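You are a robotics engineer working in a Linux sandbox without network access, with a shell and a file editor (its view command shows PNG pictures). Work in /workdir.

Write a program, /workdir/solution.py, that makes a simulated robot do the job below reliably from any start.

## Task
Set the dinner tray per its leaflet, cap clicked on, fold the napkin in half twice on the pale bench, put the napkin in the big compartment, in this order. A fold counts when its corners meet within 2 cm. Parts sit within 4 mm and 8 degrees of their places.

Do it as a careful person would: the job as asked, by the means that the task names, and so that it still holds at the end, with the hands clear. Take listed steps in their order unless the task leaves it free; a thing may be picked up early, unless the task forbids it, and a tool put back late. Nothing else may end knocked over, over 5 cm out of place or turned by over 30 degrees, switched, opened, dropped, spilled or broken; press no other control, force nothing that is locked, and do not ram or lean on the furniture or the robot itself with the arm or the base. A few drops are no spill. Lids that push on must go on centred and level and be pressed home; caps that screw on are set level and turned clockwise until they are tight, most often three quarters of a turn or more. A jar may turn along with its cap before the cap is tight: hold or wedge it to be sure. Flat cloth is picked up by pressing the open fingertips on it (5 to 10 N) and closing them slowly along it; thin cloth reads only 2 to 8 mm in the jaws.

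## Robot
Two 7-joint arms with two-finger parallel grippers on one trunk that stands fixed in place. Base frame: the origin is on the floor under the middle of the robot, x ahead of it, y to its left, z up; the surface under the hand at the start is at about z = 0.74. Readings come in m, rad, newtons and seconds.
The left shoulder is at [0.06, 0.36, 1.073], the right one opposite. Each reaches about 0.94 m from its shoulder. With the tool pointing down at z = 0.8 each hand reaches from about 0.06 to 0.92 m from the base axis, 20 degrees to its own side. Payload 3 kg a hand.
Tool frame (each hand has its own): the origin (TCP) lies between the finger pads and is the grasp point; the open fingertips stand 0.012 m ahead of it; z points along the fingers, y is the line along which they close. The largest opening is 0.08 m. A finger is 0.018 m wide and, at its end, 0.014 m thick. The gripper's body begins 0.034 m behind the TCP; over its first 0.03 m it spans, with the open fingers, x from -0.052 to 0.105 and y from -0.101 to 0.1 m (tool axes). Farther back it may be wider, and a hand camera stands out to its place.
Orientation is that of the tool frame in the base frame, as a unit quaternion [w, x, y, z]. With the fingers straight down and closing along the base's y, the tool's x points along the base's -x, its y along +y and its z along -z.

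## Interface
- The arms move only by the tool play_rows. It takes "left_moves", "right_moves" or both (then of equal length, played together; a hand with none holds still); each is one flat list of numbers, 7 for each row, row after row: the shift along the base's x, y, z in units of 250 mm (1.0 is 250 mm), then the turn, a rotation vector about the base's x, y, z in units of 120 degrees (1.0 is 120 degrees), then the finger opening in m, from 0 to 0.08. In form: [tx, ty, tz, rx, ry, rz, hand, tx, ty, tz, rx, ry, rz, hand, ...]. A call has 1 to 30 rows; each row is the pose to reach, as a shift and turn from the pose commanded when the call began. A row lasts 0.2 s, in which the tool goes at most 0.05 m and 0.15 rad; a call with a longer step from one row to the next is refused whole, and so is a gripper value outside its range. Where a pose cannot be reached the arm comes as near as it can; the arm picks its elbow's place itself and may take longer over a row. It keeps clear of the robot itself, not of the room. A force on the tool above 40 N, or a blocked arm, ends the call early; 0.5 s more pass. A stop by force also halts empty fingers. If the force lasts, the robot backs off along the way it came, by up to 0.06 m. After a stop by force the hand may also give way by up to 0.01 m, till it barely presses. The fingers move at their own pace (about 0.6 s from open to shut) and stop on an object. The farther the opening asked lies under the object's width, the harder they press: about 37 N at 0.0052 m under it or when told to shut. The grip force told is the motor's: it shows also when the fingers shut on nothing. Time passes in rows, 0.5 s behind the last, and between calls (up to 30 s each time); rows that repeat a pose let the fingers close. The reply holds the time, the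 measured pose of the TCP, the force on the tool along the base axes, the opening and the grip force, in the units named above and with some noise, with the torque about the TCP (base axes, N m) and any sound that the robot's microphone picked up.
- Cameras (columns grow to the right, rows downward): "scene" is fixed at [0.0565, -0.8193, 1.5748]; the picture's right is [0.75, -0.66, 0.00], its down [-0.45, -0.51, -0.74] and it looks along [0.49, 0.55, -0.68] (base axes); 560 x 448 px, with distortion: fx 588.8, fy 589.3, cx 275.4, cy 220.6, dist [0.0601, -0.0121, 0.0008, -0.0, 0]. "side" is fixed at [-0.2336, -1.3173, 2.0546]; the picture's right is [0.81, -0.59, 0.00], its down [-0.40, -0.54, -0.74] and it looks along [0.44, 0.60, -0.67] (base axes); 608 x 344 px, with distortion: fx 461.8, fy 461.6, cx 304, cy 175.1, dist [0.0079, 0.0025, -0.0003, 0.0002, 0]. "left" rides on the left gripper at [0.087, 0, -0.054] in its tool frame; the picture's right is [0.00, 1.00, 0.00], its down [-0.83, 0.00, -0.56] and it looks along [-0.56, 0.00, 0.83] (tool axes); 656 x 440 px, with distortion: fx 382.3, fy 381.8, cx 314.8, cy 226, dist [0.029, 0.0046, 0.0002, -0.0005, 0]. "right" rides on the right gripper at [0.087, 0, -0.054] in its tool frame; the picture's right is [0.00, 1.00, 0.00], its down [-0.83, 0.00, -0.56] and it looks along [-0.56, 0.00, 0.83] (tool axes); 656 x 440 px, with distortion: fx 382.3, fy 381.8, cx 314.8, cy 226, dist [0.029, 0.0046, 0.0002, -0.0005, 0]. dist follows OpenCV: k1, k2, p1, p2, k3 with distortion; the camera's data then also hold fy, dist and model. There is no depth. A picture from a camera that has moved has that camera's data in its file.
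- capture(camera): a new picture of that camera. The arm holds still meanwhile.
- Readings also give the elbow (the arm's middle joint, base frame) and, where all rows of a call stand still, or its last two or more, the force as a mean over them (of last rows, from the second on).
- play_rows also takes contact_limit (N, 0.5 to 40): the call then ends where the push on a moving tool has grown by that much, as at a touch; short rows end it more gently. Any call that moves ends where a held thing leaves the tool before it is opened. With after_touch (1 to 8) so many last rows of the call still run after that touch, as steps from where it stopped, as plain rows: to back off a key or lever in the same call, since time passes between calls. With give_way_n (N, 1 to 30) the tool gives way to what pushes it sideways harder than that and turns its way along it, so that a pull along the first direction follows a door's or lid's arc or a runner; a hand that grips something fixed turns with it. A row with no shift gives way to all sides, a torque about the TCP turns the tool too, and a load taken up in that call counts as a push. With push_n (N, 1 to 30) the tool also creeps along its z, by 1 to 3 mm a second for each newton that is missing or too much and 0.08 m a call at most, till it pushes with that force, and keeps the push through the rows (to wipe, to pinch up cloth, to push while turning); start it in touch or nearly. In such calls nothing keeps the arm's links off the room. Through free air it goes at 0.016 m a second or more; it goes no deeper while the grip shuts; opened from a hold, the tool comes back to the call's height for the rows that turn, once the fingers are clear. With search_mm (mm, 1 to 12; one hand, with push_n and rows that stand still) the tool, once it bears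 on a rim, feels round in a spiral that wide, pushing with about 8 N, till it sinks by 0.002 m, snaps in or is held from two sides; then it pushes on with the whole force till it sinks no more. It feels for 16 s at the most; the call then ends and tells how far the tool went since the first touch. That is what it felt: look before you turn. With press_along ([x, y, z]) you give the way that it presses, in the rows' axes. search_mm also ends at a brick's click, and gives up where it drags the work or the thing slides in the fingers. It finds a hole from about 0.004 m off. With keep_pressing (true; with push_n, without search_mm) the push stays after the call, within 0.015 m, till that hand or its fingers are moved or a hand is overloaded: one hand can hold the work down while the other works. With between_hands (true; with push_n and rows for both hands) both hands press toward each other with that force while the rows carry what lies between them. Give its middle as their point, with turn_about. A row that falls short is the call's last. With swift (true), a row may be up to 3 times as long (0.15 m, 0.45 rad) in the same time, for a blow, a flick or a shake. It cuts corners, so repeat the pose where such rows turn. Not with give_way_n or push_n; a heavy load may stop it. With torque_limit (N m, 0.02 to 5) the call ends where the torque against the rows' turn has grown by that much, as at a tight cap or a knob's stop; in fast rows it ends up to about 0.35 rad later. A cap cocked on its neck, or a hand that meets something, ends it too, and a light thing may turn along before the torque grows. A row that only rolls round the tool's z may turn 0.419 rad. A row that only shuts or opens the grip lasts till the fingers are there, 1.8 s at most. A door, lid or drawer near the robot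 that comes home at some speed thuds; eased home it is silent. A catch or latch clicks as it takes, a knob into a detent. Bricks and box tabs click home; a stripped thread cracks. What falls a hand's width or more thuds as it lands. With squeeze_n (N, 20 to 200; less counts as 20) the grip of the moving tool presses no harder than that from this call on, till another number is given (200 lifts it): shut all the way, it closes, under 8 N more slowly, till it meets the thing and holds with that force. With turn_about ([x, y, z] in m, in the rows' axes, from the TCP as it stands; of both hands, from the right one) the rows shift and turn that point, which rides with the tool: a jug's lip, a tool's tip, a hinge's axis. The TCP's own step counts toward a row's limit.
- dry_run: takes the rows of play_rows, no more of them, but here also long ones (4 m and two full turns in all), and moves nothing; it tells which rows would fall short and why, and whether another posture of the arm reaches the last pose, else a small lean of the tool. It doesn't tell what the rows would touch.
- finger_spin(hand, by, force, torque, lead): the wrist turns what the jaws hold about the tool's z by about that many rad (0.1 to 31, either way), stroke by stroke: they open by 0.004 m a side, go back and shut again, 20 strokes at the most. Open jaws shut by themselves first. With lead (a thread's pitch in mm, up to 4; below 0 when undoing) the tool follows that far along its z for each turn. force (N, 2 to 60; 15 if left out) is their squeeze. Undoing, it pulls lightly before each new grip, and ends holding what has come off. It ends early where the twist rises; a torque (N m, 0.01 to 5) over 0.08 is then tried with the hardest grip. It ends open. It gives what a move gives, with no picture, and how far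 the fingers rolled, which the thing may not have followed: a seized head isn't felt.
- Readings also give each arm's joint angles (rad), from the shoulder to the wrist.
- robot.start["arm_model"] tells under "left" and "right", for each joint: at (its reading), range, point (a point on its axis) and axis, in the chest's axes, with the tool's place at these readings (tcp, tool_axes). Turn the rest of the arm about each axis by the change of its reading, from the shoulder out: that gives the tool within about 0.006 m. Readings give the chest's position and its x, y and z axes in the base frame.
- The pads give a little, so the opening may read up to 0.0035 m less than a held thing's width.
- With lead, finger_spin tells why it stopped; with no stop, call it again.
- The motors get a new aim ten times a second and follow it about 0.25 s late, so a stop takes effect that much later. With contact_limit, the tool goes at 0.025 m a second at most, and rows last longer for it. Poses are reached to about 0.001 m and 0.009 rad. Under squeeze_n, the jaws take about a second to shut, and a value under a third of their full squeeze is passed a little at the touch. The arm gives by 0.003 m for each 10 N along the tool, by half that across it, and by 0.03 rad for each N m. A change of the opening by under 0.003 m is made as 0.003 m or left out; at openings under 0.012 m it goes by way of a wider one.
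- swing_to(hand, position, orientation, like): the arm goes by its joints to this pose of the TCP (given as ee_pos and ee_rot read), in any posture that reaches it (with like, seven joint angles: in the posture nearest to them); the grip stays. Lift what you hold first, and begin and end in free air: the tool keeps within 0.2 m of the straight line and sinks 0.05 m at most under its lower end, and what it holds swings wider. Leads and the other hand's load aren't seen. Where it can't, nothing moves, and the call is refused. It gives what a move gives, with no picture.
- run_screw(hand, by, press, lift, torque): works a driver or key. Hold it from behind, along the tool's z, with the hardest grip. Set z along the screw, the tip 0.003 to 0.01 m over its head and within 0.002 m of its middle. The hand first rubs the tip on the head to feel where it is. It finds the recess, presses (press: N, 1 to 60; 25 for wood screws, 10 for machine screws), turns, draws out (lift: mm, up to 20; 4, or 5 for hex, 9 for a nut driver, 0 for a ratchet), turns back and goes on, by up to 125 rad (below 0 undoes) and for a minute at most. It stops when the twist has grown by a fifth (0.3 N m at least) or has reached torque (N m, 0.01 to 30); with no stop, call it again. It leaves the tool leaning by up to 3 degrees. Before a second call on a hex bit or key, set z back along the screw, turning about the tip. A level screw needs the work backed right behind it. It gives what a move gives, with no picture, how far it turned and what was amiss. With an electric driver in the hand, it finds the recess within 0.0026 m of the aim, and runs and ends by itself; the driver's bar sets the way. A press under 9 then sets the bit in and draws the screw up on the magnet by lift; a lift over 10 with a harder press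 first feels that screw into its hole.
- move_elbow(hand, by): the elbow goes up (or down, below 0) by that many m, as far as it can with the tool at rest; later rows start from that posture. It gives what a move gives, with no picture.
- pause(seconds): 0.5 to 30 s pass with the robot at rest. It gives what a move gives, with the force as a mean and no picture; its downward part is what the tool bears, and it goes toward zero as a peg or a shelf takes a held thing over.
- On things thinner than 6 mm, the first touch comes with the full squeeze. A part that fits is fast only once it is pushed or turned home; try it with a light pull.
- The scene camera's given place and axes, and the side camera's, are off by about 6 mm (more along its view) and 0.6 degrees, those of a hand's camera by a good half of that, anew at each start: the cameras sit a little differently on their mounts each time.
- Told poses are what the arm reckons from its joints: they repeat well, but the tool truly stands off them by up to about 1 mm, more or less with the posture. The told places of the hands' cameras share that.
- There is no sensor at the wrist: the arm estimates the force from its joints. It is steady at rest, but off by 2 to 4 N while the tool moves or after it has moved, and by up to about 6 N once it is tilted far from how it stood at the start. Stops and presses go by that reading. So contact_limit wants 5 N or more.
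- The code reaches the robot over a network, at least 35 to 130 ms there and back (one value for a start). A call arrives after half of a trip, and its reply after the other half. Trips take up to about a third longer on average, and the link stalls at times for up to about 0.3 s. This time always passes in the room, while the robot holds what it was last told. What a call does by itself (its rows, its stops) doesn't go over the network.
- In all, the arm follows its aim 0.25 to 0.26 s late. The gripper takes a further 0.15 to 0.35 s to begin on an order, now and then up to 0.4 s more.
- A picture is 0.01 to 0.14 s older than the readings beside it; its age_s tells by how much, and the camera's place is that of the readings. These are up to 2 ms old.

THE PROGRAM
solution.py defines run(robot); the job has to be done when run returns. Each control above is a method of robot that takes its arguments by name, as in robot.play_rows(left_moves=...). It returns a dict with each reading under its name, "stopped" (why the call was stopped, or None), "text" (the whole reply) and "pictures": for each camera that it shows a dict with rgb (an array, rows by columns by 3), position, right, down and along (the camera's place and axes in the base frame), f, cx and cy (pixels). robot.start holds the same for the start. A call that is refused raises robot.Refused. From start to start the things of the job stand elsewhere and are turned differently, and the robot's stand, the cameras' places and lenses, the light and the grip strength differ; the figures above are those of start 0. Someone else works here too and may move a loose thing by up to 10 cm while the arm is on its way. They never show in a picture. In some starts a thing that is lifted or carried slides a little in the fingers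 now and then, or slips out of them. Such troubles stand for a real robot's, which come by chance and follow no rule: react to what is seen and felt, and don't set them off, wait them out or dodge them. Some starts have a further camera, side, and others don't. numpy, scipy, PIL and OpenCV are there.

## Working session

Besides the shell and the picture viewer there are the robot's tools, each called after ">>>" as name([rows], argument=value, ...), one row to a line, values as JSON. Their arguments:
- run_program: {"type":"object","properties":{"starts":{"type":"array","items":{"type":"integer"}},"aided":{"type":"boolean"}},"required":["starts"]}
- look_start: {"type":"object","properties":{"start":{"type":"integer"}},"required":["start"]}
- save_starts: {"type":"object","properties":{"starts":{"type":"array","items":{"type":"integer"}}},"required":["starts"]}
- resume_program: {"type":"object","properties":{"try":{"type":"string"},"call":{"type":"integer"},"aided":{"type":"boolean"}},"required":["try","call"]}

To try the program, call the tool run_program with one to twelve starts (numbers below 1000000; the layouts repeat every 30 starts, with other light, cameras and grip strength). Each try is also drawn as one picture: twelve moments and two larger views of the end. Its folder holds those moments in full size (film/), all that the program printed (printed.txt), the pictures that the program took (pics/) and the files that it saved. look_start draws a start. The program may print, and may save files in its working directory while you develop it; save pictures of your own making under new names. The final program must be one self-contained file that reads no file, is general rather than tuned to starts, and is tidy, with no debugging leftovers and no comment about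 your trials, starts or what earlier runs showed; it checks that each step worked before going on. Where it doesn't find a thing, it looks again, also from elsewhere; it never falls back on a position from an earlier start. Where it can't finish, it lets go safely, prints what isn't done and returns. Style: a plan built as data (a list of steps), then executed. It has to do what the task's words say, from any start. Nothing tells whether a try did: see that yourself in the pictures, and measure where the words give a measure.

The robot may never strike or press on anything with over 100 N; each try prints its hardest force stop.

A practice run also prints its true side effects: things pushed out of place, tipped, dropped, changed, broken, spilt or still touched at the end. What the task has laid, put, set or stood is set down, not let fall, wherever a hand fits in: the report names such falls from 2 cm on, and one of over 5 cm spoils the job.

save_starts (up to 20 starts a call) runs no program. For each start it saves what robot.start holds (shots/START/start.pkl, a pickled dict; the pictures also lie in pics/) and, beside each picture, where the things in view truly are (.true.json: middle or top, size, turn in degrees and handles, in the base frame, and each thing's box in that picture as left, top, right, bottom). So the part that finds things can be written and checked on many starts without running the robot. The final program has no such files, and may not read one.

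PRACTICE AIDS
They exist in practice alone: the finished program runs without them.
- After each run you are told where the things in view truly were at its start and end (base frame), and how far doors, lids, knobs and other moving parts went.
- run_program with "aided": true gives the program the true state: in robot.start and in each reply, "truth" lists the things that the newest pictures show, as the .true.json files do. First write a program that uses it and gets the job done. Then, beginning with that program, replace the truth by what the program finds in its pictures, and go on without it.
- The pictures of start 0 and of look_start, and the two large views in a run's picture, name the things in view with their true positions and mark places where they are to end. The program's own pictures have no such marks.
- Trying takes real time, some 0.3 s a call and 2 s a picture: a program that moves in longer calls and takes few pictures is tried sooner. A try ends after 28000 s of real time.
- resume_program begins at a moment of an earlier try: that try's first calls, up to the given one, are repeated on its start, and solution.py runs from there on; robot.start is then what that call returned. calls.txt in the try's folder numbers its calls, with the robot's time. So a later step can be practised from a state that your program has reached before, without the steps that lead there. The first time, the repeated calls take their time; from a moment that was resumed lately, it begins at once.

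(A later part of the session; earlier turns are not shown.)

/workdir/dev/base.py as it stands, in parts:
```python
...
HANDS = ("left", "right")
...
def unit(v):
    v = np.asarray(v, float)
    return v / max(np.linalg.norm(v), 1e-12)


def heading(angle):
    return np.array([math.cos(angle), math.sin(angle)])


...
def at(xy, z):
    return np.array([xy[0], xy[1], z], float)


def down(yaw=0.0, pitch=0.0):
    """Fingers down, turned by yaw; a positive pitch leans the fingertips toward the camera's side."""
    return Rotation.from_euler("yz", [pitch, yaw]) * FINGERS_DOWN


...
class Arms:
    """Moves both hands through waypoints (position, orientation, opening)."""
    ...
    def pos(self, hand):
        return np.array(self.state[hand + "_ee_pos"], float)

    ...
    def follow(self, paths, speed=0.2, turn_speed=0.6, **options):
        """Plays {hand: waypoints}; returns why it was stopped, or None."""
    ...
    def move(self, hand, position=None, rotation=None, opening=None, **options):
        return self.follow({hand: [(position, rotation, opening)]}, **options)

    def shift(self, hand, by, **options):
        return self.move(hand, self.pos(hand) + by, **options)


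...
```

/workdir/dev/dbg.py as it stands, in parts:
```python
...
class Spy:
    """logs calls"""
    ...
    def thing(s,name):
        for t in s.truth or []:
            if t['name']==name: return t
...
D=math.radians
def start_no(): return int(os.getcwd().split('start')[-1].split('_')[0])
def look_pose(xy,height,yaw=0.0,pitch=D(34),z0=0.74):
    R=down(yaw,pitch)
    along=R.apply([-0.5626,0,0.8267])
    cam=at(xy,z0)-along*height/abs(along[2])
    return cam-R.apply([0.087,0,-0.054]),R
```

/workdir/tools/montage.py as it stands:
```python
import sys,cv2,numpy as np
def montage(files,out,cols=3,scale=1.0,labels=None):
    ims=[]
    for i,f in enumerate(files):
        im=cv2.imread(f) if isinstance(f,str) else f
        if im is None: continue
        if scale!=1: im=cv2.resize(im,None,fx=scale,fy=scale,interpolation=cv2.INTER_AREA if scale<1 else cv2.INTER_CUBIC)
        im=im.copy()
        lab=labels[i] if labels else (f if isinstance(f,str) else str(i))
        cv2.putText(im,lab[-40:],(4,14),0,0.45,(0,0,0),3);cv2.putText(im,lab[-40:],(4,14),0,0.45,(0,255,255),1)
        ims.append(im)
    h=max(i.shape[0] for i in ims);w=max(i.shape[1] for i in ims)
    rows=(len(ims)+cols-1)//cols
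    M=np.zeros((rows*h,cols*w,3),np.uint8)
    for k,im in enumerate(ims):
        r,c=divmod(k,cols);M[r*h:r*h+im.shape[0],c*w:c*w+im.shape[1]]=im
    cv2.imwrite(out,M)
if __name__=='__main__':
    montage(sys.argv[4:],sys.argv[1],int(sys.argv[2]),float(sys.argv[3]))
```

>>> run_program(starts=[0,1,2,3], aided=true)

```text
start 0: the program ran to its end; ended at 27 s after 14 calls; force stops 0; side effects: none; picture: runs/005_start0/film.png
truly, at the start (base frame, m): tea cup middle [0.459, 0.168, 0.78], turned -90.0 degrees; dipping dish middle [0.459, 0.086, 0.757], turned -90.0 degrees; vinegar flask middle [0.459, 0.01, 0.779], turned -90.0 degrees; tea cup lid middle [0.537, 0.128, 0.758], turned -90.0 degrees; walnut chopstick middle [0.37, 0.088, 0.759], turned -90.0 degrees; walnut chopstick middle [0.404, 0.088, 0.759], turned -90.0 degrees; flask cap middle [0.537, 0.038, 0.754], turned -90.0 degrees; napkin middle [0.672, 0.264, 0.757], its own corners [[0.613, 0.327, 0.741], [0.594, 0.187, 0.741], [0.751, 0.198, 0.741], [0.734, 0.344, 0.741]], 25% lying open; pale bench top [0.696, -0.25, 0.74], turned -90.0 degrees; big compartment top [0.576, -0.525, 0.745], turned -90.0 degrees; bamboo peg middle [0.597, 0.525, 0.791], turned -90.0 degrees; bamboo peg middle [0.553, 0.525, 0.791], turned -90.0 degrees; bamboo peg middle [0.509, 0.525, 0.791], turned -90.0 degrees; chopstick cup middle [0.686, 0.548, 0.79], turned -90.0 degrees; bamboo peg middle [0.597, 0.57, 0.791], turned -90.0 degrees; bamboo peg middle [0.465, 0.525, 0.791], turned -90.0 degrees
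truly, at the end (base frame, m): tea cup middle [0.458, 0.167, 0.78], turned -90.0 degrees; dipping dish middle [0.458, 0.085, 0.757], turned -90.0 degrees; vinegar flask middle [0.458, 0.009, 0.779], turned -90.0 degrees; tea cup lid middle [0.536, 0.127, 0.758], turned -90.0 degrees; walnut chopstick middle [0.369, 0.087, 0.759], turned -90.0 degrees; walnut chopstick middle [0.403, 0.087, 0.759], turned -90.0 degrees; flask cap middle [0.536, 0.037, 0.754], turned -90.0 degrees; napkin middle [0.672, 0.264, 0.757], its own corners [[0.613, 0.327, 0.741], [0.594, 0.187, 0.741], [0.751, 0.198, 0.741], [0.734, 0.344, 0.741]], 25% lying open; pale bench top [0.696, -0.25, 0.74], turned -90.0 degrees; big compartment top [0.576, -0.525, 0.745], turned -90.0 degrees; grey prep tray middle [0.461, 0.087, 0.748], turned -90.0 degrees; dinner tray leaflet middle [0.873, -0.265, 0.873], turned -94.0 degrees
  #1 play_rows {} rt=1.8 t=2.1 | r[7] [0.4497, -0.5503, 1.0503] F[0.4, -0.8, 0.0] o=0.0801 g=0.0
  #2 play_rows {} rt=1.1 t=3.5 | l[4] [0.6056, 0.1987, 0.9504] F[-2.3, -1.0, -0.5] o=0.0399 g=0.0
  #3 play_rows {} rt=2.3 t=5.7 | l[8] [0.6063, 0.1987, 0.7635] F[-3.5, -0.5, 6.5] o=0.0402 g=1.4
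  #4 play_rows {'contact_limit': 6} rt=3.5 t=6.7 | l[5] [0.6066, 0.1988, 0.7626] F[1.4, 0.4, -2.5] o=0.0399 g=0.1 || stopped in row 3 (left hand): the force on the tool changed by as much as was asked; the commanded pose now lies on the row's line, as far along as the tool got
  #5 play_rows {'push_n': 7} rt=3.4 t=8.3 | l[2] [0.6065, 0.1984, 0.7572] F[-1.2, 0.4, -0.8] o=0.0 g=28.6
  #6 capture {'camera': 'left'} rt=1.4
napkin ([[0.613, 0.327, 0.741], [0.594, 0.187, 0.741], [0.751, 0.198, 0.741], [0.734, 0.344, 0.741]], 0.804, 0.25)
  #7 play_rows {} rt=7.1 t=14.5 | l[24] [0.6346, -0.1019, 1.1757] F[-1.4, -0.7, -1.0] o=0.0 g=28.5 || left hand out of reach, approached as far as the arm can: row 23 (row 23: the arm is stretched; short by 0.019 m and 0.0 rad)
  #8 capture {'camera': 'side'} rt=1.4
napkin ([[0.613, 0.327, 0.741], [0.594, 0.187, 0.741], [0.751, 0.198, 0.741], [0.734, 0.344, 0.741]], 0.804, 0.25)
  #9 play_rows {} rt=3.8 t=18.7 | l[14] [0.3608, -0.2505, 0.7696] F[-0.5, -0.5, -0.5] o=0.0 g=28.5
  #10 capture {'camera': 'side'} rt=1.1
napkin ([[0.613, 0.327, 0.741], [0.594, 0.187, 0.741], [0.751, 0.198, 0.741], [0.734, 0.344, 0.741]], 0.804, 0.25)
  #11 play_rows {} rt=1.0 t=20.0 | l[1] [0.3607, -0.2505, 0.7696] F[-0.4, -0.6, -0.5] o=0.0399 g=0.0
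  #12 play_rows {} rt=4.7 t=24.5 | l[16] [0.45, 0.1997, 1.0499] F[-1.0, -0.6, -1.5] o=0.0399 g=0.0
  #13 play_rows {} rt=2.3 t=27.1 | r[10] [0.5889, -0.2004, 1.1466] F[1.8, -0.5, 0.6] o=0.0801 g=0.1
  #14 capture {'camera': 'right'} rt=1.9
napkin ([[0.613, 0.327, 0.741], [0.594, 0.187, 0.741], [0.751, 0.198, 0.741], [0.734, 0.344, 0.741]], 0.804, 0.25)

start 1: the program ran to its end; ended at 31 s after 14 calls; force stops 0; side effects: none; picture: runs/005_start1/film.png
truly, at the start (base frame, m): tea cup middle [0.444, 0.179, 0.78], turned -92.0 degrees; dipping dish middle [0.441, 0.097, 0.757], turned -92.0 degrees; vinegar flask middle [0.439, 0.021, 0.779], turned -92.0 degrees; tea cup lid middle [0.52, 0.137, 0.758], turned -92.0 degrees; walnut chopstick middle [0.352, 0.102, 0.759], turned -92.0 degrees; walnut chopstick middle [0.386, 0.101, 0.759], turned -92.0 degrees; flask cap middle [0.518, 0.047, 0.754], turned -92.0 degrees; napkin middle [0.672, 0.264, 0.757], its own corners [[0.613, 0.327, 0.741], [0.594, 0.187, 0.741], [0.751, 0.198, 0.741], [0.734, 0.344, 0.741]], 25% lying open; pale bench top [0.696, -0.25, 0.74], turned -90.0 degrees; big compartment top [0.576, -0.525, 0.745], turned -90.0 degrees; grey prep tray middle [0.444, 0.099, 0.748], turned -92.0 degrees; bamboo peg middle [0.553, 0.525, 0.791], turned -90.0 degrees; bamboo peg middle [0.597, 0.525, 0.791], turned -90.0 degrees; bamboo peg middle [0.509, 0.525, 0.791], turned -90.0 degrees; bamboo peg middle [0.465, 0.525, 0.791], turned -90.0 degrees; dinner tray leaflet middle [0.876, -0.372, 0.873], turned -92.0 degrees
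truly, at the end (base frame, m): tea cup middle [0.444, 0.179, 0.78], turned -92.0 degrees; dipping dish middle [0.441, 0.097, 0.757], turned -92.0 degrees; vinegar flask middle [0.439, 0.021, 0.779], turned -92.0 degrees; tea cup lid middle [0.52, 0.137, 0.758], turned -92.0 degrees; walnut chopstick middle [0.352, 0.102, 0.759], turned -92.0 degrees; walnut chopstick middle [0.386, 0.101, 0.759], turned -92.0 degrees; flask cap middle [0.518, 0.047, 0.754], turned -92.0 degrees; napkin middle [0.54, -0.196, 0.754], its own corners [[0.535, -0.221, 0.759], [0.349, -0.261, 0.747], [0.553, -0.192, 0.741], [0.655, -0.084, 0.741]], 45% lying open; pale bench top [0.696, -0.25, 0.74], turned -90.0 degrees; big compartment top [0.576, -0.525, 0.745], turned -90.0 degrees; grey prep tray middle [0.444, 0.099, 0.748], turned -92.0 degrees; bamboo peg middle [0.465, 0.525, 0.791], turned -90.0 degrees; bamboo peg middle [0.509, 0.525, 0.791], turned -90.0 degrees; bamboo peg middle [0.553, 0.525, 0.791], turned -90.0 degrees; bamboo peg middle [0.597, 0.525, 0.791], turned -90.0 degrees
  #1 play_rows {} rt=2.7 t=2.6 | r[10] [0.4499, -0.5499, 1.0498] F[1.1, -0.8, -0.4] o=0.0799 g=0.1
  #2 play_rows {} rt=1.9 t=5.2 | l[10] [0.6056, 0.1987, 0.95] F[-0.3, 1.8, 1.6] o=0.04 g=0.2
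  #3 play_rows {} rt=4.3 t=8.6 | l[14] [0.6062, 0.1991, 0.7618] F[-0.7, 0.7, 1.8] o=0.04 g=0.0
  #4 play_rows {'contact_limit': 6} rt=3.4 t=10.0 | l[5] [0.6061, 0.1991, 0.7536] F[-0.1, 1.0, 4.5] o=0.04 g=0.2 || stopped in row 4 (left hand): the force on the tool changed by as much as was asked; the commanded pose now lies on the row's line, as far along as the tool got
  #5 play_rows {'push_n': 7} rt=4.9 t=11.6 | l[2] [0.6064, 0.199, 0.7536] F[-0.1, 1.0, 6.2] o=0.0014 g=39.2
  #6 capture {'camera': 'left'} rt=2.2
napkin ([[0.612, 0.33, 0.741], [0.595, 0.188, 0.74], [0.751, 0.198, 0.741], [0.734, 0.344, 0.741]], 0.804, 0.26)
  #7 play_rows {} rt=21.6 t=16.9 | l[24] [0.635, -0.1034, 1.1747] F[0.2, 0.7, 1.0] o=0.0014 g=38.8 || left hand out of reach, approached as far as the arm can: row 23 (row 23: the arm is stretched; short by 0.019 m and 0.0 rad)
  #8 capture {'camera': 'side'} rt=2.5
napkin ([[0.605, -0.104, 0.868], [0.62, -0.108, 1.161], [0.603, -0.103, 0.887], [0.73, -0.084, 0.757]], 1.168, 0.2)
  #9 play_rows {} rt=16.0 t=20.5 | l[14] [0.3594, -0.2496, 0.7698] F[0.2, 2.2, 2.5] o=0.0014 g=39.2
  #10 capture {'camera': 'side'} rt=1.4
napkin ([[0.534, -0.221, 0.758], [0.345, -0.254, 0.756], [0.553, -0.192, 0.741], [0.655, -0.084, 0.741]], 0.793, 0.45)
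  #11 play_rows {} rt=3.1 t=21.7 | l[1] [0.3589, -0.2498, 0.7698] F[-0.9, 2.2, 2.0] o=0.0396 g=0.1
  #12 play_rows {} rt=5.3 t=27.8 | l[28] [0.4503, 0.1999, 1.0507] F[-1.3, 2.1, -0.2] o=0.0396 g=0.1
  #13 play_rows {} rt=3.7 t=31.1 | r[10] [0.5903, -0.2012, 1.1467] F[2.2, 2.3, -0.7] o=0.0799 g=0.0
  #14 capture {'camera': 'right'} rt=1.1
napkin ([[0.535, -0.221, 0.759], [0.349, -0.261, 0.747], [0.553, -0.192, 0.741], [0.655, -0.084, 0.741]], 0.793, 0.45)

start 2: the program ran to its end; ended at 26 s after 14 calls; force stops 0; side effects: none; picture: runs/005_start2/film.png
truly, at the start (base frame, m): tea cup middle [0.449, 0.182, 0.78], turned -95.0 degrees; dipping dish middle [0.442, 0.1, 0.757], turned -95.0 degrees; vinegar flask middle [0.435, 0.024, 0.779], turned -95.0 degrees; tea cup lid middle [0.523, 0.135, 0.758], turned -95.0 degrees; walnut chopstick middle [0.353, 0.109, 0.759], turned -95.0 degrees; walnut chopstick middle [0.387, 0.107, 0.759], turned -95.0 degrees; flask cap middle [0.515, 0.045, 0.754], turned -95.0 degrees; napkin middle [0.672, 0.264, 0.757], its own corners [[0.613, 0.327, 0.741], [0.594, 0.187, 0.741], [0.751, 0.198, 0.741], [0.734, 0.344, 0.741]], 25% lying open; pale bench top [0.696, -0.25, 0.74], turned -90.0 degrees; big compartment top [0.576, -0.525, 0.745], turned -90.0 degrees; dinner tray leaflet middle [0.768, -0.142, 0.873], turned -82.0 degrees; grey prep tray middle [0.445, 0.102, 0.748], turned -95.0 degrees; bamboo peg middle [0.509, 0.525, 0.791], turned -90.0 degrees; bamboo peg middle [0.553, 0.525, 0.791], turned -90.0 degrees; bamboo peg middle [0.465, 0.525, 0.791], turned -90.0 degrees; bamboo peg middle [0.597, 0.525, 0.791], turned -90.0 degrees
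truly, at the end (base frame, m): tea cup middle [0.449, 0.182, 0.78], turned -95.0 degrees; dipping dish middle [0.442, 0.1, 0.757], turned -95.0 degrees; vinegar flask middle [0.435, 0.024, 0.779], turned -95.0 degrees; tea cup lid middle [0.523, 0.135, 0.758], turned -95.0 degrees; walnut chopstick middle [0.353, 0.109, 0.759], turned -95.0 degrees; walnut chopstick middle [0.387, 0.107, 0.759], turned -95.0 degrees; flask cap middle [0.515, 0.045, 0.754], turned -95.0 degrees; napkin middle [0.512, -0.154, 0.747], its own corners [[0.572, -0.1, 0.741], [0.403, -0.349, 0.744], [0.54, -0.091, 0.741], [0.609, 0.027, 0.742]], 53% lying open; pale bench top [0.696, -0.25, 0.74], turned -90.0 degrees; big compartment top [0.576, -0.525, 0.745], turned -90.0 degrees; grey prep tray middle [0.445, 0.102, 0.748], turned -95.0 degrees; dinner tray leaflet middle [0.768, -0.142, 0.873], turned -82.0 degrees; bamboo peg middle [0.465, 0.525, 0.791], turned -90.0 degrees; bamboo peg middle [0.509, 0.525, 0.791], turned -90.0 degrees; bamboo peg middle [0.553, 0.525, 0.791], turned -90.0 degrees; bamboo peg middle [0.597, 0.525, 0.791], turned -90.0 degrees
  #1 play_rows {} rt=2.1 t=2.7 | r[10] [0.4499, -0.5503, 1.0503] F[-1.7, 2.0, -1.2] o=0.08 g=0.2
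  #2 play_rows {} rt=1.3 t=4.0 | l[4] [0.6059, 0.1994, 0.9493] F[0.8, -0.8, 2.2] o=0.04 g=0.0
  #3 play_rows {} rt=2.1 t=6.2 | l[8] [0.6061, 0.1989, 0.7634] F[-0.9, 0.6, 0.6] o=0.04 g=0.1
  #4 play_rows {'contact_limit': 6} rt=4.2 t=7.6 | l[5] [0.6062, 0.1988, 0.7537] F[0.4, -0.8, 1.0] o=0.04 g=0.1 || stopped in row 4 (left hand): the force on the tool changed by as much as was asked; the commanded pose now lies on the row's line, as far along as the tool got
  #5 play_rows {'push_n': 7} rt=4.9 t=9.2 | l[2] [0.6066, 0.1985, 0.7534] F[-1.0, 0.4, 7.2] o=0.0012 g=38.3
  #6 capture {'camera': 'left'} rt=1.4
napkin ([[0.612, 0.33, 0.741], [0.596, 0.188, 0.74], [0.751, 0.198, 0.741], [0.734, 0.344, 0.741]], 0.804, 0.26)
  #7 play_rows {} rt=20.7 t=14.0 | l[21] [0.5793, -0.1592, 0.8967] F[0.4, -0.6, 1.6] o=0.001 g=37.5
  #8 capture {'camera': 'side'} rt=3.3
napkin ([[0.66, 0.082, 0.748], [0.579, -0.172, 0.876], [0.632, 0.078, 0.741], [0.677, 0.202, 0.741]], 0.889, 0.39)
  #9 play_rows {} rt=11.5 t=16.3 | l[8] [0.3998, -0.3408, 0.7703] F[0.1, 1.3, -0.2] o=0.001 g=38.4
  #10 capture {'camera': 'side'} rt=1.4
napkin ([[0.572, -0.1, 0.741], [0.399, -0.348, 0.743], [0.54, -0.091, 0.741], [0.609, 0.027, 0.742]], 0.773, 0.52)
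  #11 play_rows {} rt=4.1 t=17.5 | l[1] [0.3997, -0.3405, 0.77] F[-0.1, 1.7, 0.3] o=0.04 g=0.1
  #12 play_rows {} rt=4.5 t=22.4 | l[18] [0.4502, 0.1988, 1.0497] F[1.9, 0.8, 0.8] o=0.04 g=0.0
  #13 play_rows {} rt=3.6 t=25.7 | r[10] [0.5901, -0.2014, 1.147] F[2.0, 1.3, -1.1] o=0.08 g=0.0
  #14 capture {'camera': 'right'} rt=1.2
napkin ([[0.572, -0.1, 0.741], [0.403, -0.349, 0.744], [0.54, -0.091, 0.741], [0.609, 0.027, 0.742]], 0.772, 0.53)

start 3: the program ran to its end; ended at 29 s after 14 calls; force stops 0; side effects: none; picture: runs/005_start3/film.png
truly, at the start (base frame, m): tea cup middle [0.434, 0.193, 0.78], turned -90.0 degrees; dipping dish middle [0.434, 0.111, 0.757], turned -90.0 degrees; vinegar flask middle [0.433, 0.035, 0.779], turned -90.0 degrees; tea cup lid middle [0.512, 0.152, 0.758], turned -90.0 degrees; walnut chopstick middle [0.345, 0.113, 0.759], turned -90.0 degrees; walnut chopstick middle [0.379, 0.113, 0.759], turned -90.0 degrees; flask cap middle [0.511, 0.062, 0.754], turned -90.0 degrees; napkin middle [0.672, 0.265, 0.757], its own corners [[0.613, 0.327, 0.741], [0.594, 0.187, 0.741], [0.751, 0.199, 0.741], [0.734, 0.344, 0.741]], 25% lying open; pale bench top [0.696, -0.25, 0.74], turned -90.0 degrees; big compartment top [0.576, -0.525, 0.745], turned -90.0 degrees; dinner tray leaflet middle [0.826, -0.26, 0.873], turned -95.0 degrees; grey prep tray middle [0.437, 0.113, 0.748], turned -90.0 degrees; bamboo peg middle [0.509, 0.525, 0.791], turned -90.0 degrees; bamboo peg middle [0.553, 0.525, 0.791], turned -90.0 degrees; bamboo peg middle [0.465, 0.525, 0.791], turned -90.0 degrees; bamboo peg middle [0.597, 0.525, 0.791], turned -90.0 degrees
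truly, at the end (base frame, m): tea cup middle [0.434, 0.193, 0.78], turned -90.0 degrees; dipping dish middle [0.434, 0.111, 0.757], turned -90.0 degrees; vinegar flask middle [0.433, 0.035, 0.779], turned -90.0 degrees; tea cup lid middle [0.512, 0.152, 0.758], turned -90.0 degrees; walnut chopstick middle [0.345, 0.113, 0.759], turned -90.0 degrees; walnut chopstick middle [0.379, 0.113, 0.759], turned -90.0 degrees; flask cap middle [0.511, 0.062, 0.754], turned -90.0 degrees; napkin middle [0.534, -0.177, 0.747], its own corners [[0.59, -0.117, 0.742], [0.389, -0.349, 0.741], [0.556, -0.112, 0.741], [0.666, -0.018, 0.741]], 54% lying open; pale bench top [0.696, -0.25, 0.74], turned -90.0 degrees; big compartment top [0.576, -0.525, 0.745], turned -90.0 degrees; grey prep tray middle [0.437, 0.113, 0.748], turned -90.0 degrees; dinner tray leaflet middle [0.826, -0.26, 0.873], turned -95.0 degrees; bamboo peg middle [0.465, 0.525, 0.791], turned -90.0 degrees; bamboo peg middle [0.509, 0.525, 0.791], turned -90.0 degrees; bamboo peg middle [0.553, 0.525, 0.791], turned -90.0 degrees; bamboo peg middle [0.597, 0.525, 0.791], turned -90.0 degrees
  #1 play_rows {} rt=1.8 t=2.7 | r[10] [0.4496, -0.55, 1.0498] F[1.1, 0.8, 0.7] o=0.08 g=0.0
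  #2 play_rows {} rt=2.0 t=5.3 | l[10] [0.6059, 0.1981, 0.95] F[-1.9, -0.3, 0.7] o=0.04 g=0.0
  #3 play_rows {} rt=4.0 t=8.7 | l[14] [0.6062, 0.1995, 0.7631] F[-1.1, -0.2, 1.1] o=0.04 g=0.0
  #4 play_rows {'contact_limit': 6} rt=3.5 t=10.1 | l[5] [0.6058, 0.1994, 0.7537] F[0.5, -0.3, 1.3] o=0.04 g=0.0 || stopped in row 4 (left hand): the force on the tool changed by as much as was asked; the commanded pose now lies on the row's line, as far along as the tool got
  #5 play_rows {'push_n': 7} rt=5.4 t=11.9 | l[2] [0.6064, 0.199, 0.7535] F[-2.1, 0.3, 7.3] o=0.0016 g=41.3
  #6 capture {'camera': 'left'} rt=2.0
napkin ([[0.612, 0.33, 0.741], [0.596, 0.188, 0.74], [0.751, 0.199, 0.741], [0.734, 0.344, 0.741]], 0.804, 0.26)
  #7 play_rows {} rt=20.8 t=16.8 | l[21] [0.5801, -0.1588, 0.8979] F[-1.1, 0.4, 2.0] o=0.0014 g=41.8
  #8 capture {'camera': 'side'} rt=1.9
napkin ([[0.67, 0.051, 0.745], [0.569, -0.17, 0.884], [0.63, 0.033, 0.741], [0.708, 0.183, 0.741]], 0.891, 0.5)
  #9 play_rows {} rt=9.7 t=19.1 | l[8] [0.4001, -0.3407, 0.7702] F[-0.7, 0.1, 0.0] o=0.0014 g=41.0
  #10 capture {'camera': 'side'} rt=2.1
napkin ([[0.59, -0.117, 0.742], [0.389, -0.351, 0.756], [0.556, -0.112, 0.741], [0.666, -0.018, 0.741]], 0.774, 0.53)
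  #11 play_rows {} rt=3.7 t=20.4 | l[1] [0.3993, -0.3404, 0.7696] F[-0.7, -0.7, 0.4] o=0.0395 g=0.0
  #12 play_rows {} rt=4.9 t=25.8 | l[24] [0.4502, 0.2001, 1.0498] F[-1.2, -3.0, 0.0] o=0.0395 g=0.2
  #13 play_rows {} rt=3.9 t=29.1 | r[10] [0.59, -0.2016, 1.1466] F[1.6, 2.6, -0.1] o=0.08 g=0.2
  #14 capture {'camera': 'right'} rt=1.3
napkin ([[0.59, -0.117, 0.742], [0.389, -0.349, 0.741], [0.556, -0.112, 0.741], [0.666, -0.018, 0.741]], 0.773, 0.54)
```

```bash
cd /workdir; ls runs
```

```text
003_start0
004_start0
005_start0
005_start1
005_start2
005_start3
```

```bash
cd /workdir; python3 tools/montage.py view/m1.png 3 1 $(for s in 1 2 3; do ls runs/005_start$s/pics/*.png | grep -v 000_ | grep -v side; ls runs/005_start$s/film/11*; done); grep -h -A0 leaflet shots/*/pics/*.true.json | python3 -c "
import sys,json,re
seen=set()
for m in re.finditer(r'\{\"name\": \"dinner tray leaflet\"[^}]*\}',sys.stdin.read()):
    d=json.loads(m.group(0)); d.pop('box',0); seen.add(json.dumps(d))
print('\n'.join(seen))"
```

```text
{"name": "dinner tray leaflet", "centre": [0.82, -0.353, 0.873], "size": [0.42, 0.193, 0.265], "yaw": -93.0, "tilt": 0, "foot_top_z": [0.74, 1.005]}
{"name": "dinner tray leaflet", "centre": [0.874, -0.24, 0.873], "size": [0.42, 0.193, 0.265], "yaw": -87.0, "tilt": 0, "foot_top_z": [0.74, 1.005]}
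{"name": "dinner tray leaflet", "centre": [0.85, -0.202, 0.873], "size": [0.42, 0.193, 0.265], "yaw": -101.0, "tilt": 0, "foot_top_z": [0.74, 1.005]}
{"name": "dinner tray leaflet", "centre": [0.87, -0.243, 0.873], "size": [0.42, 0.193, 0.265], "yaw": -84.0, "tilt": 0, "foot_top_z": [0.74, 1.005]}
{"name": "dinner tray leaflet", "centre": [0.876, -0.372, 0.873], "size": [0.42, 0.193, 0.265], "yaw": -92.0, "tilt": 0, "foot_top_z": [0.74, 1.005]}
{"name": "dinner tray leaflet", "centre": [0.849, -0.197, 0.873], "size": [0.42, 0.193, 0.265], "yaw": -102.0, "tilt": 0, "foot_top_z": [0.74, 1.005]}
{"name": "dinner tray leaflet", "centre": [0.873, -0.264, 0.873], "size": [0.42, 0.193, 0.265], "yaw": -94.0, "tilt": 0, "foot_top_z": [0.74, 1.005]}
{"name": "dinner tray leaflet", "centre": [0.81, -0.287, 0.873], "size": [0.42, 0.193, 0.265], "yaw": -89.0, "tilt": 0, "foot_top_z": [0.74, 1.005]}
{"name": "dinner tray leaflet", "centre": [0.826, -0.26, 0.873], "size": [0.42, 0.193, 0.265], "yaw": -95.0, "tilt": 0, "foot_top_z": [0.74, 1.005]}
{"name": "dinner tray leaflet", "centre": [0.871, -0.22, 0.873], "size": [0.42, 0.193, 0.265], "yaw": -102.0, "tilt": 0, "foot_top_z": [0.74, 1.005]}
{"name": "dinner tray leaflet", "centre": [0.846, -0.253, 0.873], "size": [0.42, 0.193, 0.265], "yaw": -84.0, "tilt": 0, "foot_top_z": [0.74, 1.005]}
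{"name": "dinner tray leaflet", "centre": [0.857, -0.282, 0.873], "size": [0.42, 0.193, 0.265], "yaw": -105.0, "tilt": 0, "foot_top_z": [0.74, 1.005]}
{"name": "dinner tray leaflet", "centre": [0.857, -0.216, 0.873], "size": [0.42, 0.193, 0.265], "yaw": -100.0, "tilt": 0, "foot_top_z": [0.74, 1.005]}
{"name": "dinner tray leaflet", "centre": [0.828, -0.206, 0.873], "size": [0.42, 0.193, 0.265], "yaw": -87.0, "tilt": 0, "foot_top_z": [0.74, 1.005]}
{"name": "dinner tray leaflet", "centre": [0.823, -0.161, 0.873], "size": [0.42, 0.193, 0.265], "yaw": -88.0, "tilt": 0, "foot_top_z": [0.74, 1.005]}
{"name": "dinner tray leaflet", "centre": [0.828, -0.367, 0.873], "size": [0.42, 0.193, 0.265], "yaw": -95.0, "tilt": 0, "foot_top_z": [0.74, 1.005]}
{"name": "dinner tray leaflet", "centre": [0.768, -0.142, 0.873], "size": [0.42, 0.193, 0.265], "yaw": -82.0, "tilt": 0, "foot_top_z": [0.74, 1.005]}
{"name": "dinner tray leaflet", "centre": [0.814, -0.276, 0.873], "size": [0.42, 0.193, 0.265], "yaw": -89.0, "tilt": 0, "foot_top_z": [0.74, 1.005]}
{"name": "dinner tray leaflet", "centre": [0.823, -0.314, 0.873], "size": [0.42, 0.193, 0.265], "yaw": -88.0, "tilt": 0, "foot_top_z": [0.74, 1.005]}
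{"name": "dinner tray leaflet", "centre": [0.863, -0.259, 0.873], "size": [0.42, 0.193, 0.265], "yaw": -83.0, "tilt": 0, "foot_top_z": [0.74, 1.005]}
{"name": "dinner tray leaflet", "centre": [0.748, -0.129, 0.873], "size": [0.42, 0.193, 0.265], "yaw": -89.0, "tilt": 0, "foot_top_z": [0.74, 1.005]}
{"name": "dinner tray leaflet", "centre": [0.881, -0.319, 0.873], "size": [0.42, 0.193, 0.265], "yaw": -82.0, "tilt": 0, "foot_top_z": [0.74, 1.005]}
{"name": "dinner tray leaflet", "centre": [0.77, -0.17, 0.873], "size": [0.42, 0.193, 0.265], "yaw": -93.0, "tilt": 0, "foot_top_z": [0.74, 1.005]}
{"name": "dinner tray leaflet", "centre": [0.847, -0.306, 0.873], "size": [0.42, 0.193, 0.265], "yaw": -97.0, "tilt": 0, "foot_top_z": [0.74, 1.005]}
```

View /workdir/view/m1.png

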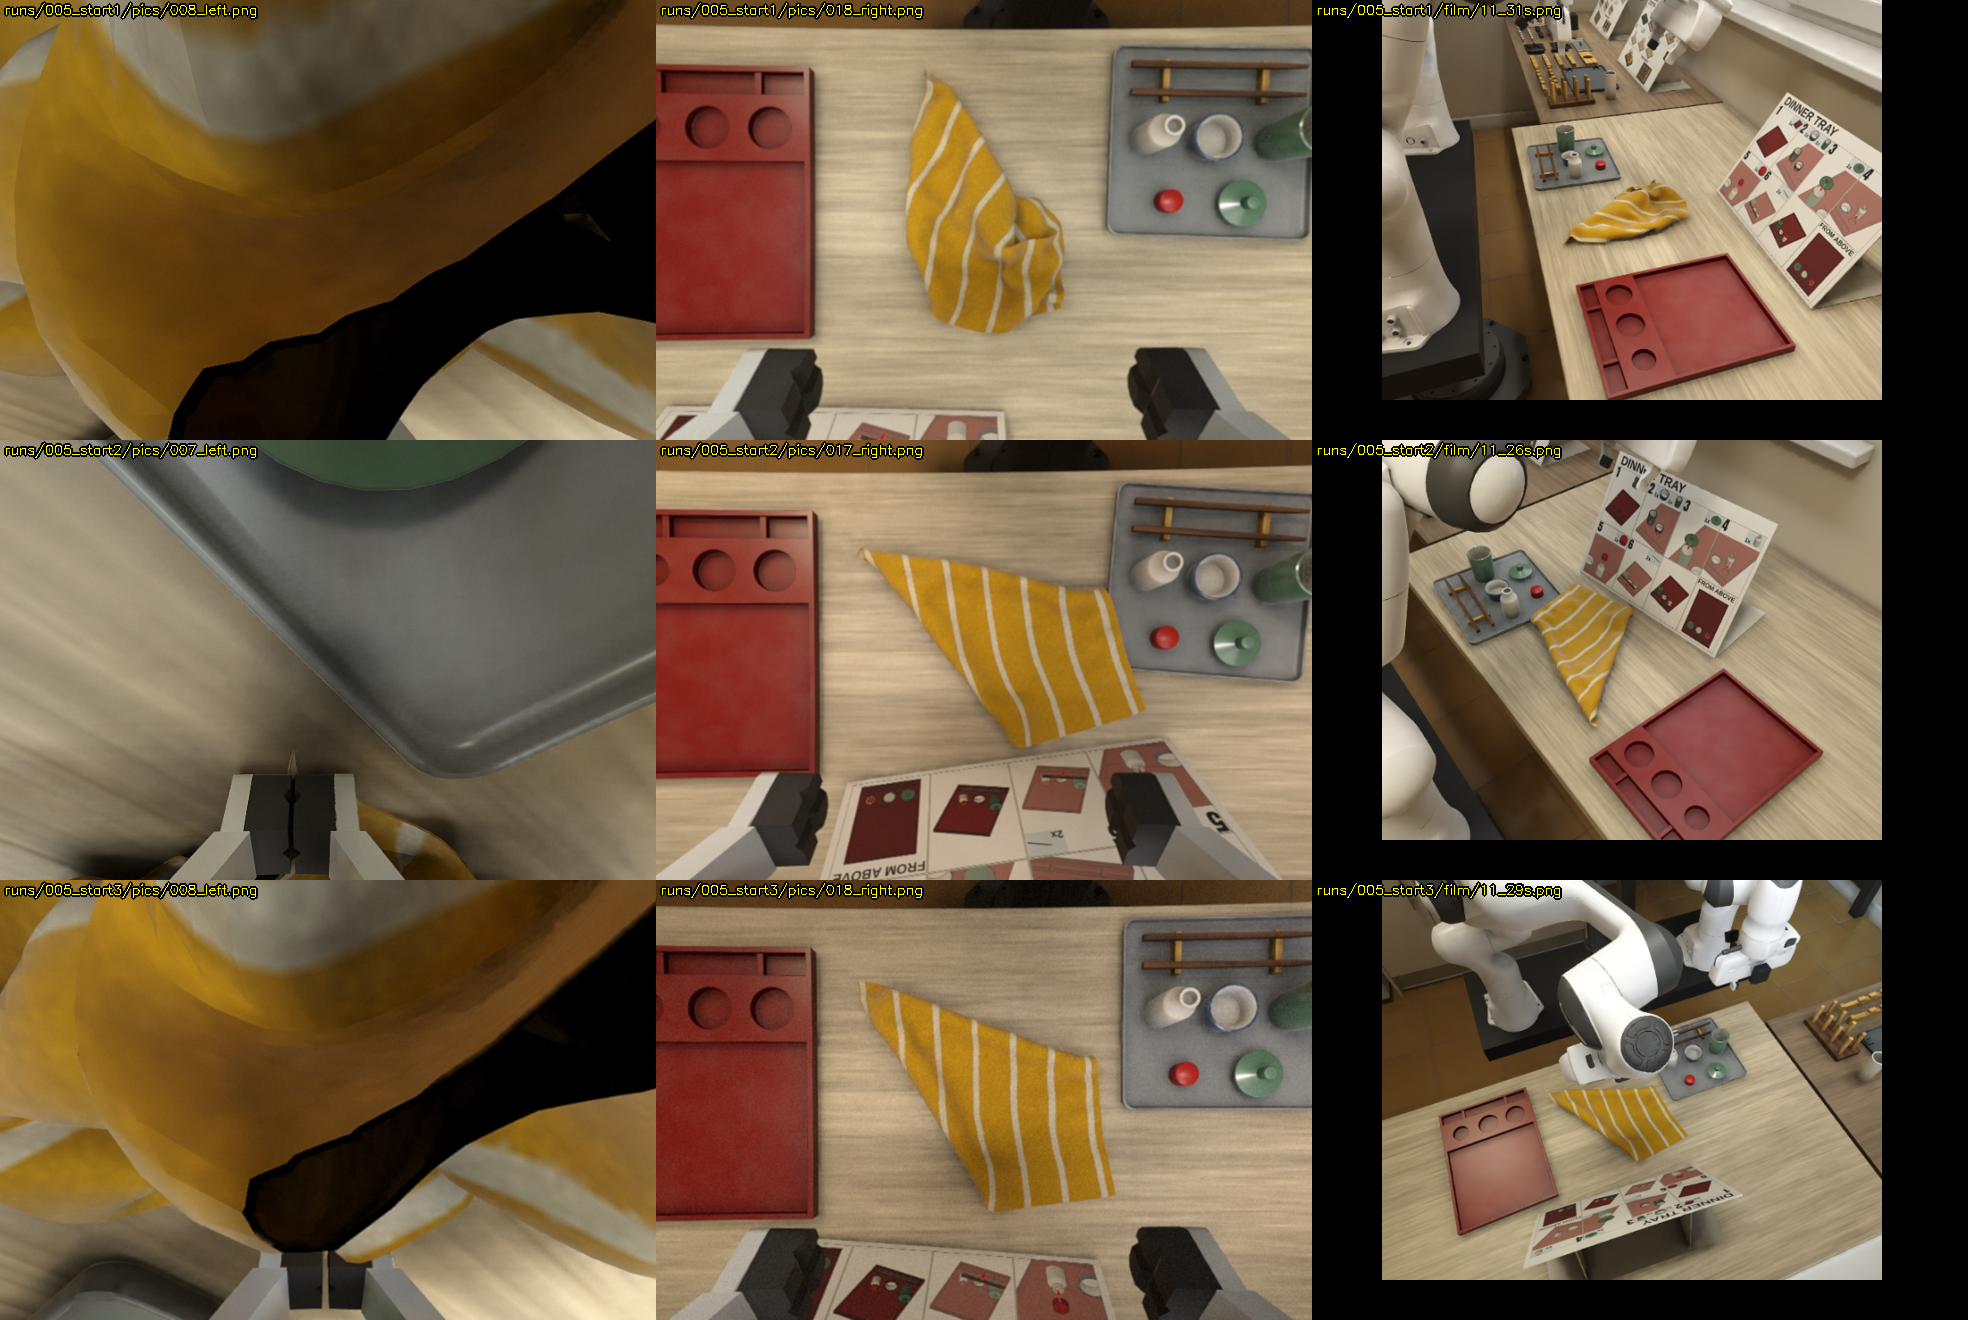

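```bash
cd /workdir; cat >> dev/dbg.py <<'E'
import builtins
def quiet():
    f=open('log.txt','w')
    def p(*a,**k):
        k.pop('flush',None); _print(*a,file=f,flush=True,**k)
    builtins.print=p
_print=builtins.print
def pinch(A,spots,opening=0.04,push=7):
    """spots: hand->(xy,R)"""
    A.follow({h:[(at(xy,0.82),R,opening),(at(xy,0.762),)] for h,(xy,R) in spots.items()})
    for h,(xy,R) in spots.items():
        A.move(h,at(xy,0.745),speed=0.02,contact_limit=6)
    A.follow({h:[(None,None,0)]*2 for h in spots},push_n=push)
E
cat > solution.py <<'E'
import sys; sys.path.insert(0,'/workdir/dev')
from dbg import *
def run(robot):
    quiet(); robot=Spy(robot); A=Arms(robot); s=start_no()
    def cap(c):
        r=robot.capture(camera=c); t=robot.thing('napkin'); print('napkin',t and (t['own_corners'],t['top_z'],t['lies_open'])); return np.array(t['own_corners'])
    v={3:0,4:1,5:2,7:3,8:4,9:5}[s]
    A.move('left',[0.55,0.5,1.05],down(D(-45)))
    C=cap('left')
    c1=C[1,:2]+[0.016,0.016]
    yaw=[0,0,0,90,90,90][v]
    A.move('right',[0.5,0.0,1.0],down(D(yaw)),0.04)
    A.move('right',at(c1,0.9))
    pinch(A,{'right':(c1+([0.004,-0.008] if yaw==0 else [-0.005,0.002]),down(D(yaw)))},0.036)
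    cap('right')
    goal=[[0.60,0.03,0.80],[0.58,0.06,0.87],[0.57,-0.03,0.87]][v%3]
    A.follow({'right':[(A.pos('right')+[0,0,0.04],),(goal,)]},speed=0.12)
    p,R=look_pose([0.70,0.24],0.33,D(-45),D(15))
    A.move('left',p,R,0.08)
    C=cap('left')
    if v<3:
        u=unit(C[1,:2]-C[2,:2]); n=np.array([u[1],-u[0]])
        spot=C[2,:2]+0.018*u+0.01*n; yaw=math.atan2(-u[1],-u[0])
    else:
        u=unit(C[1,:2]-C[0,:2]); n=np.array([-u[1],u[0]])
        spot=C[0,:2]+0.018*u+0.01*n; yaw=math.atan2(u[1],u[0])
    A.move('left',at(spot,0.9),down(yaw),0.04)
    pinch(A,{'left':(spot,down(yaw))})
    cap('left')
    A.shift('left',[0,0,0.05])
    cap('left')
    mid=(A.pos('left')+A.pos('right'))/2
    d=A.pos('left')-A.pos('right'); a0=math.atan2(d[1],d[0])
    def pose(m,a,w=0.255):
        e=at(heading(a),0)*w/2
        return {'left':(m+e,down(a if v<3 else a-math.pi)),'right':(m-e,down(a))}
    seq=[pose(at(mid,0.92),a0),pose(np.array([0.58,0.1,1.06]),(a0+D(90))/2),pose(np.array([0.55,-0.05,1.07]),D(90)),pose(np.array([0.62,-0.21,1.06]),D(90))]
    A.follow({h:[q[h] for q in seq] for h in HANDS},speed=0.15)
    cap('side');cap('scene')
    seq=[pose(np.array([0.60,-0.21,1.02]),D(90)),pose(np.array([0.35,-0.21,0.765]),D(90))]
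    A.follow({h:[q[h] for q in seq] for h in HANDS},speed=0.12)
    cap('side')
    A.follow({h:[(None,None,0.04),(A.pos(h)+[-0.02,0,0.03],),(A.pos(h)+[0,0,0.2],)] for h in HANDS})
    A.move('left',[0.45,0.3,1.05],down(0))
    p,R=look_pose([0.52,-0.2],0.45)
    A.move('right',p,R,0.08)
    cap('right')
E
```

```text
(no output)
```

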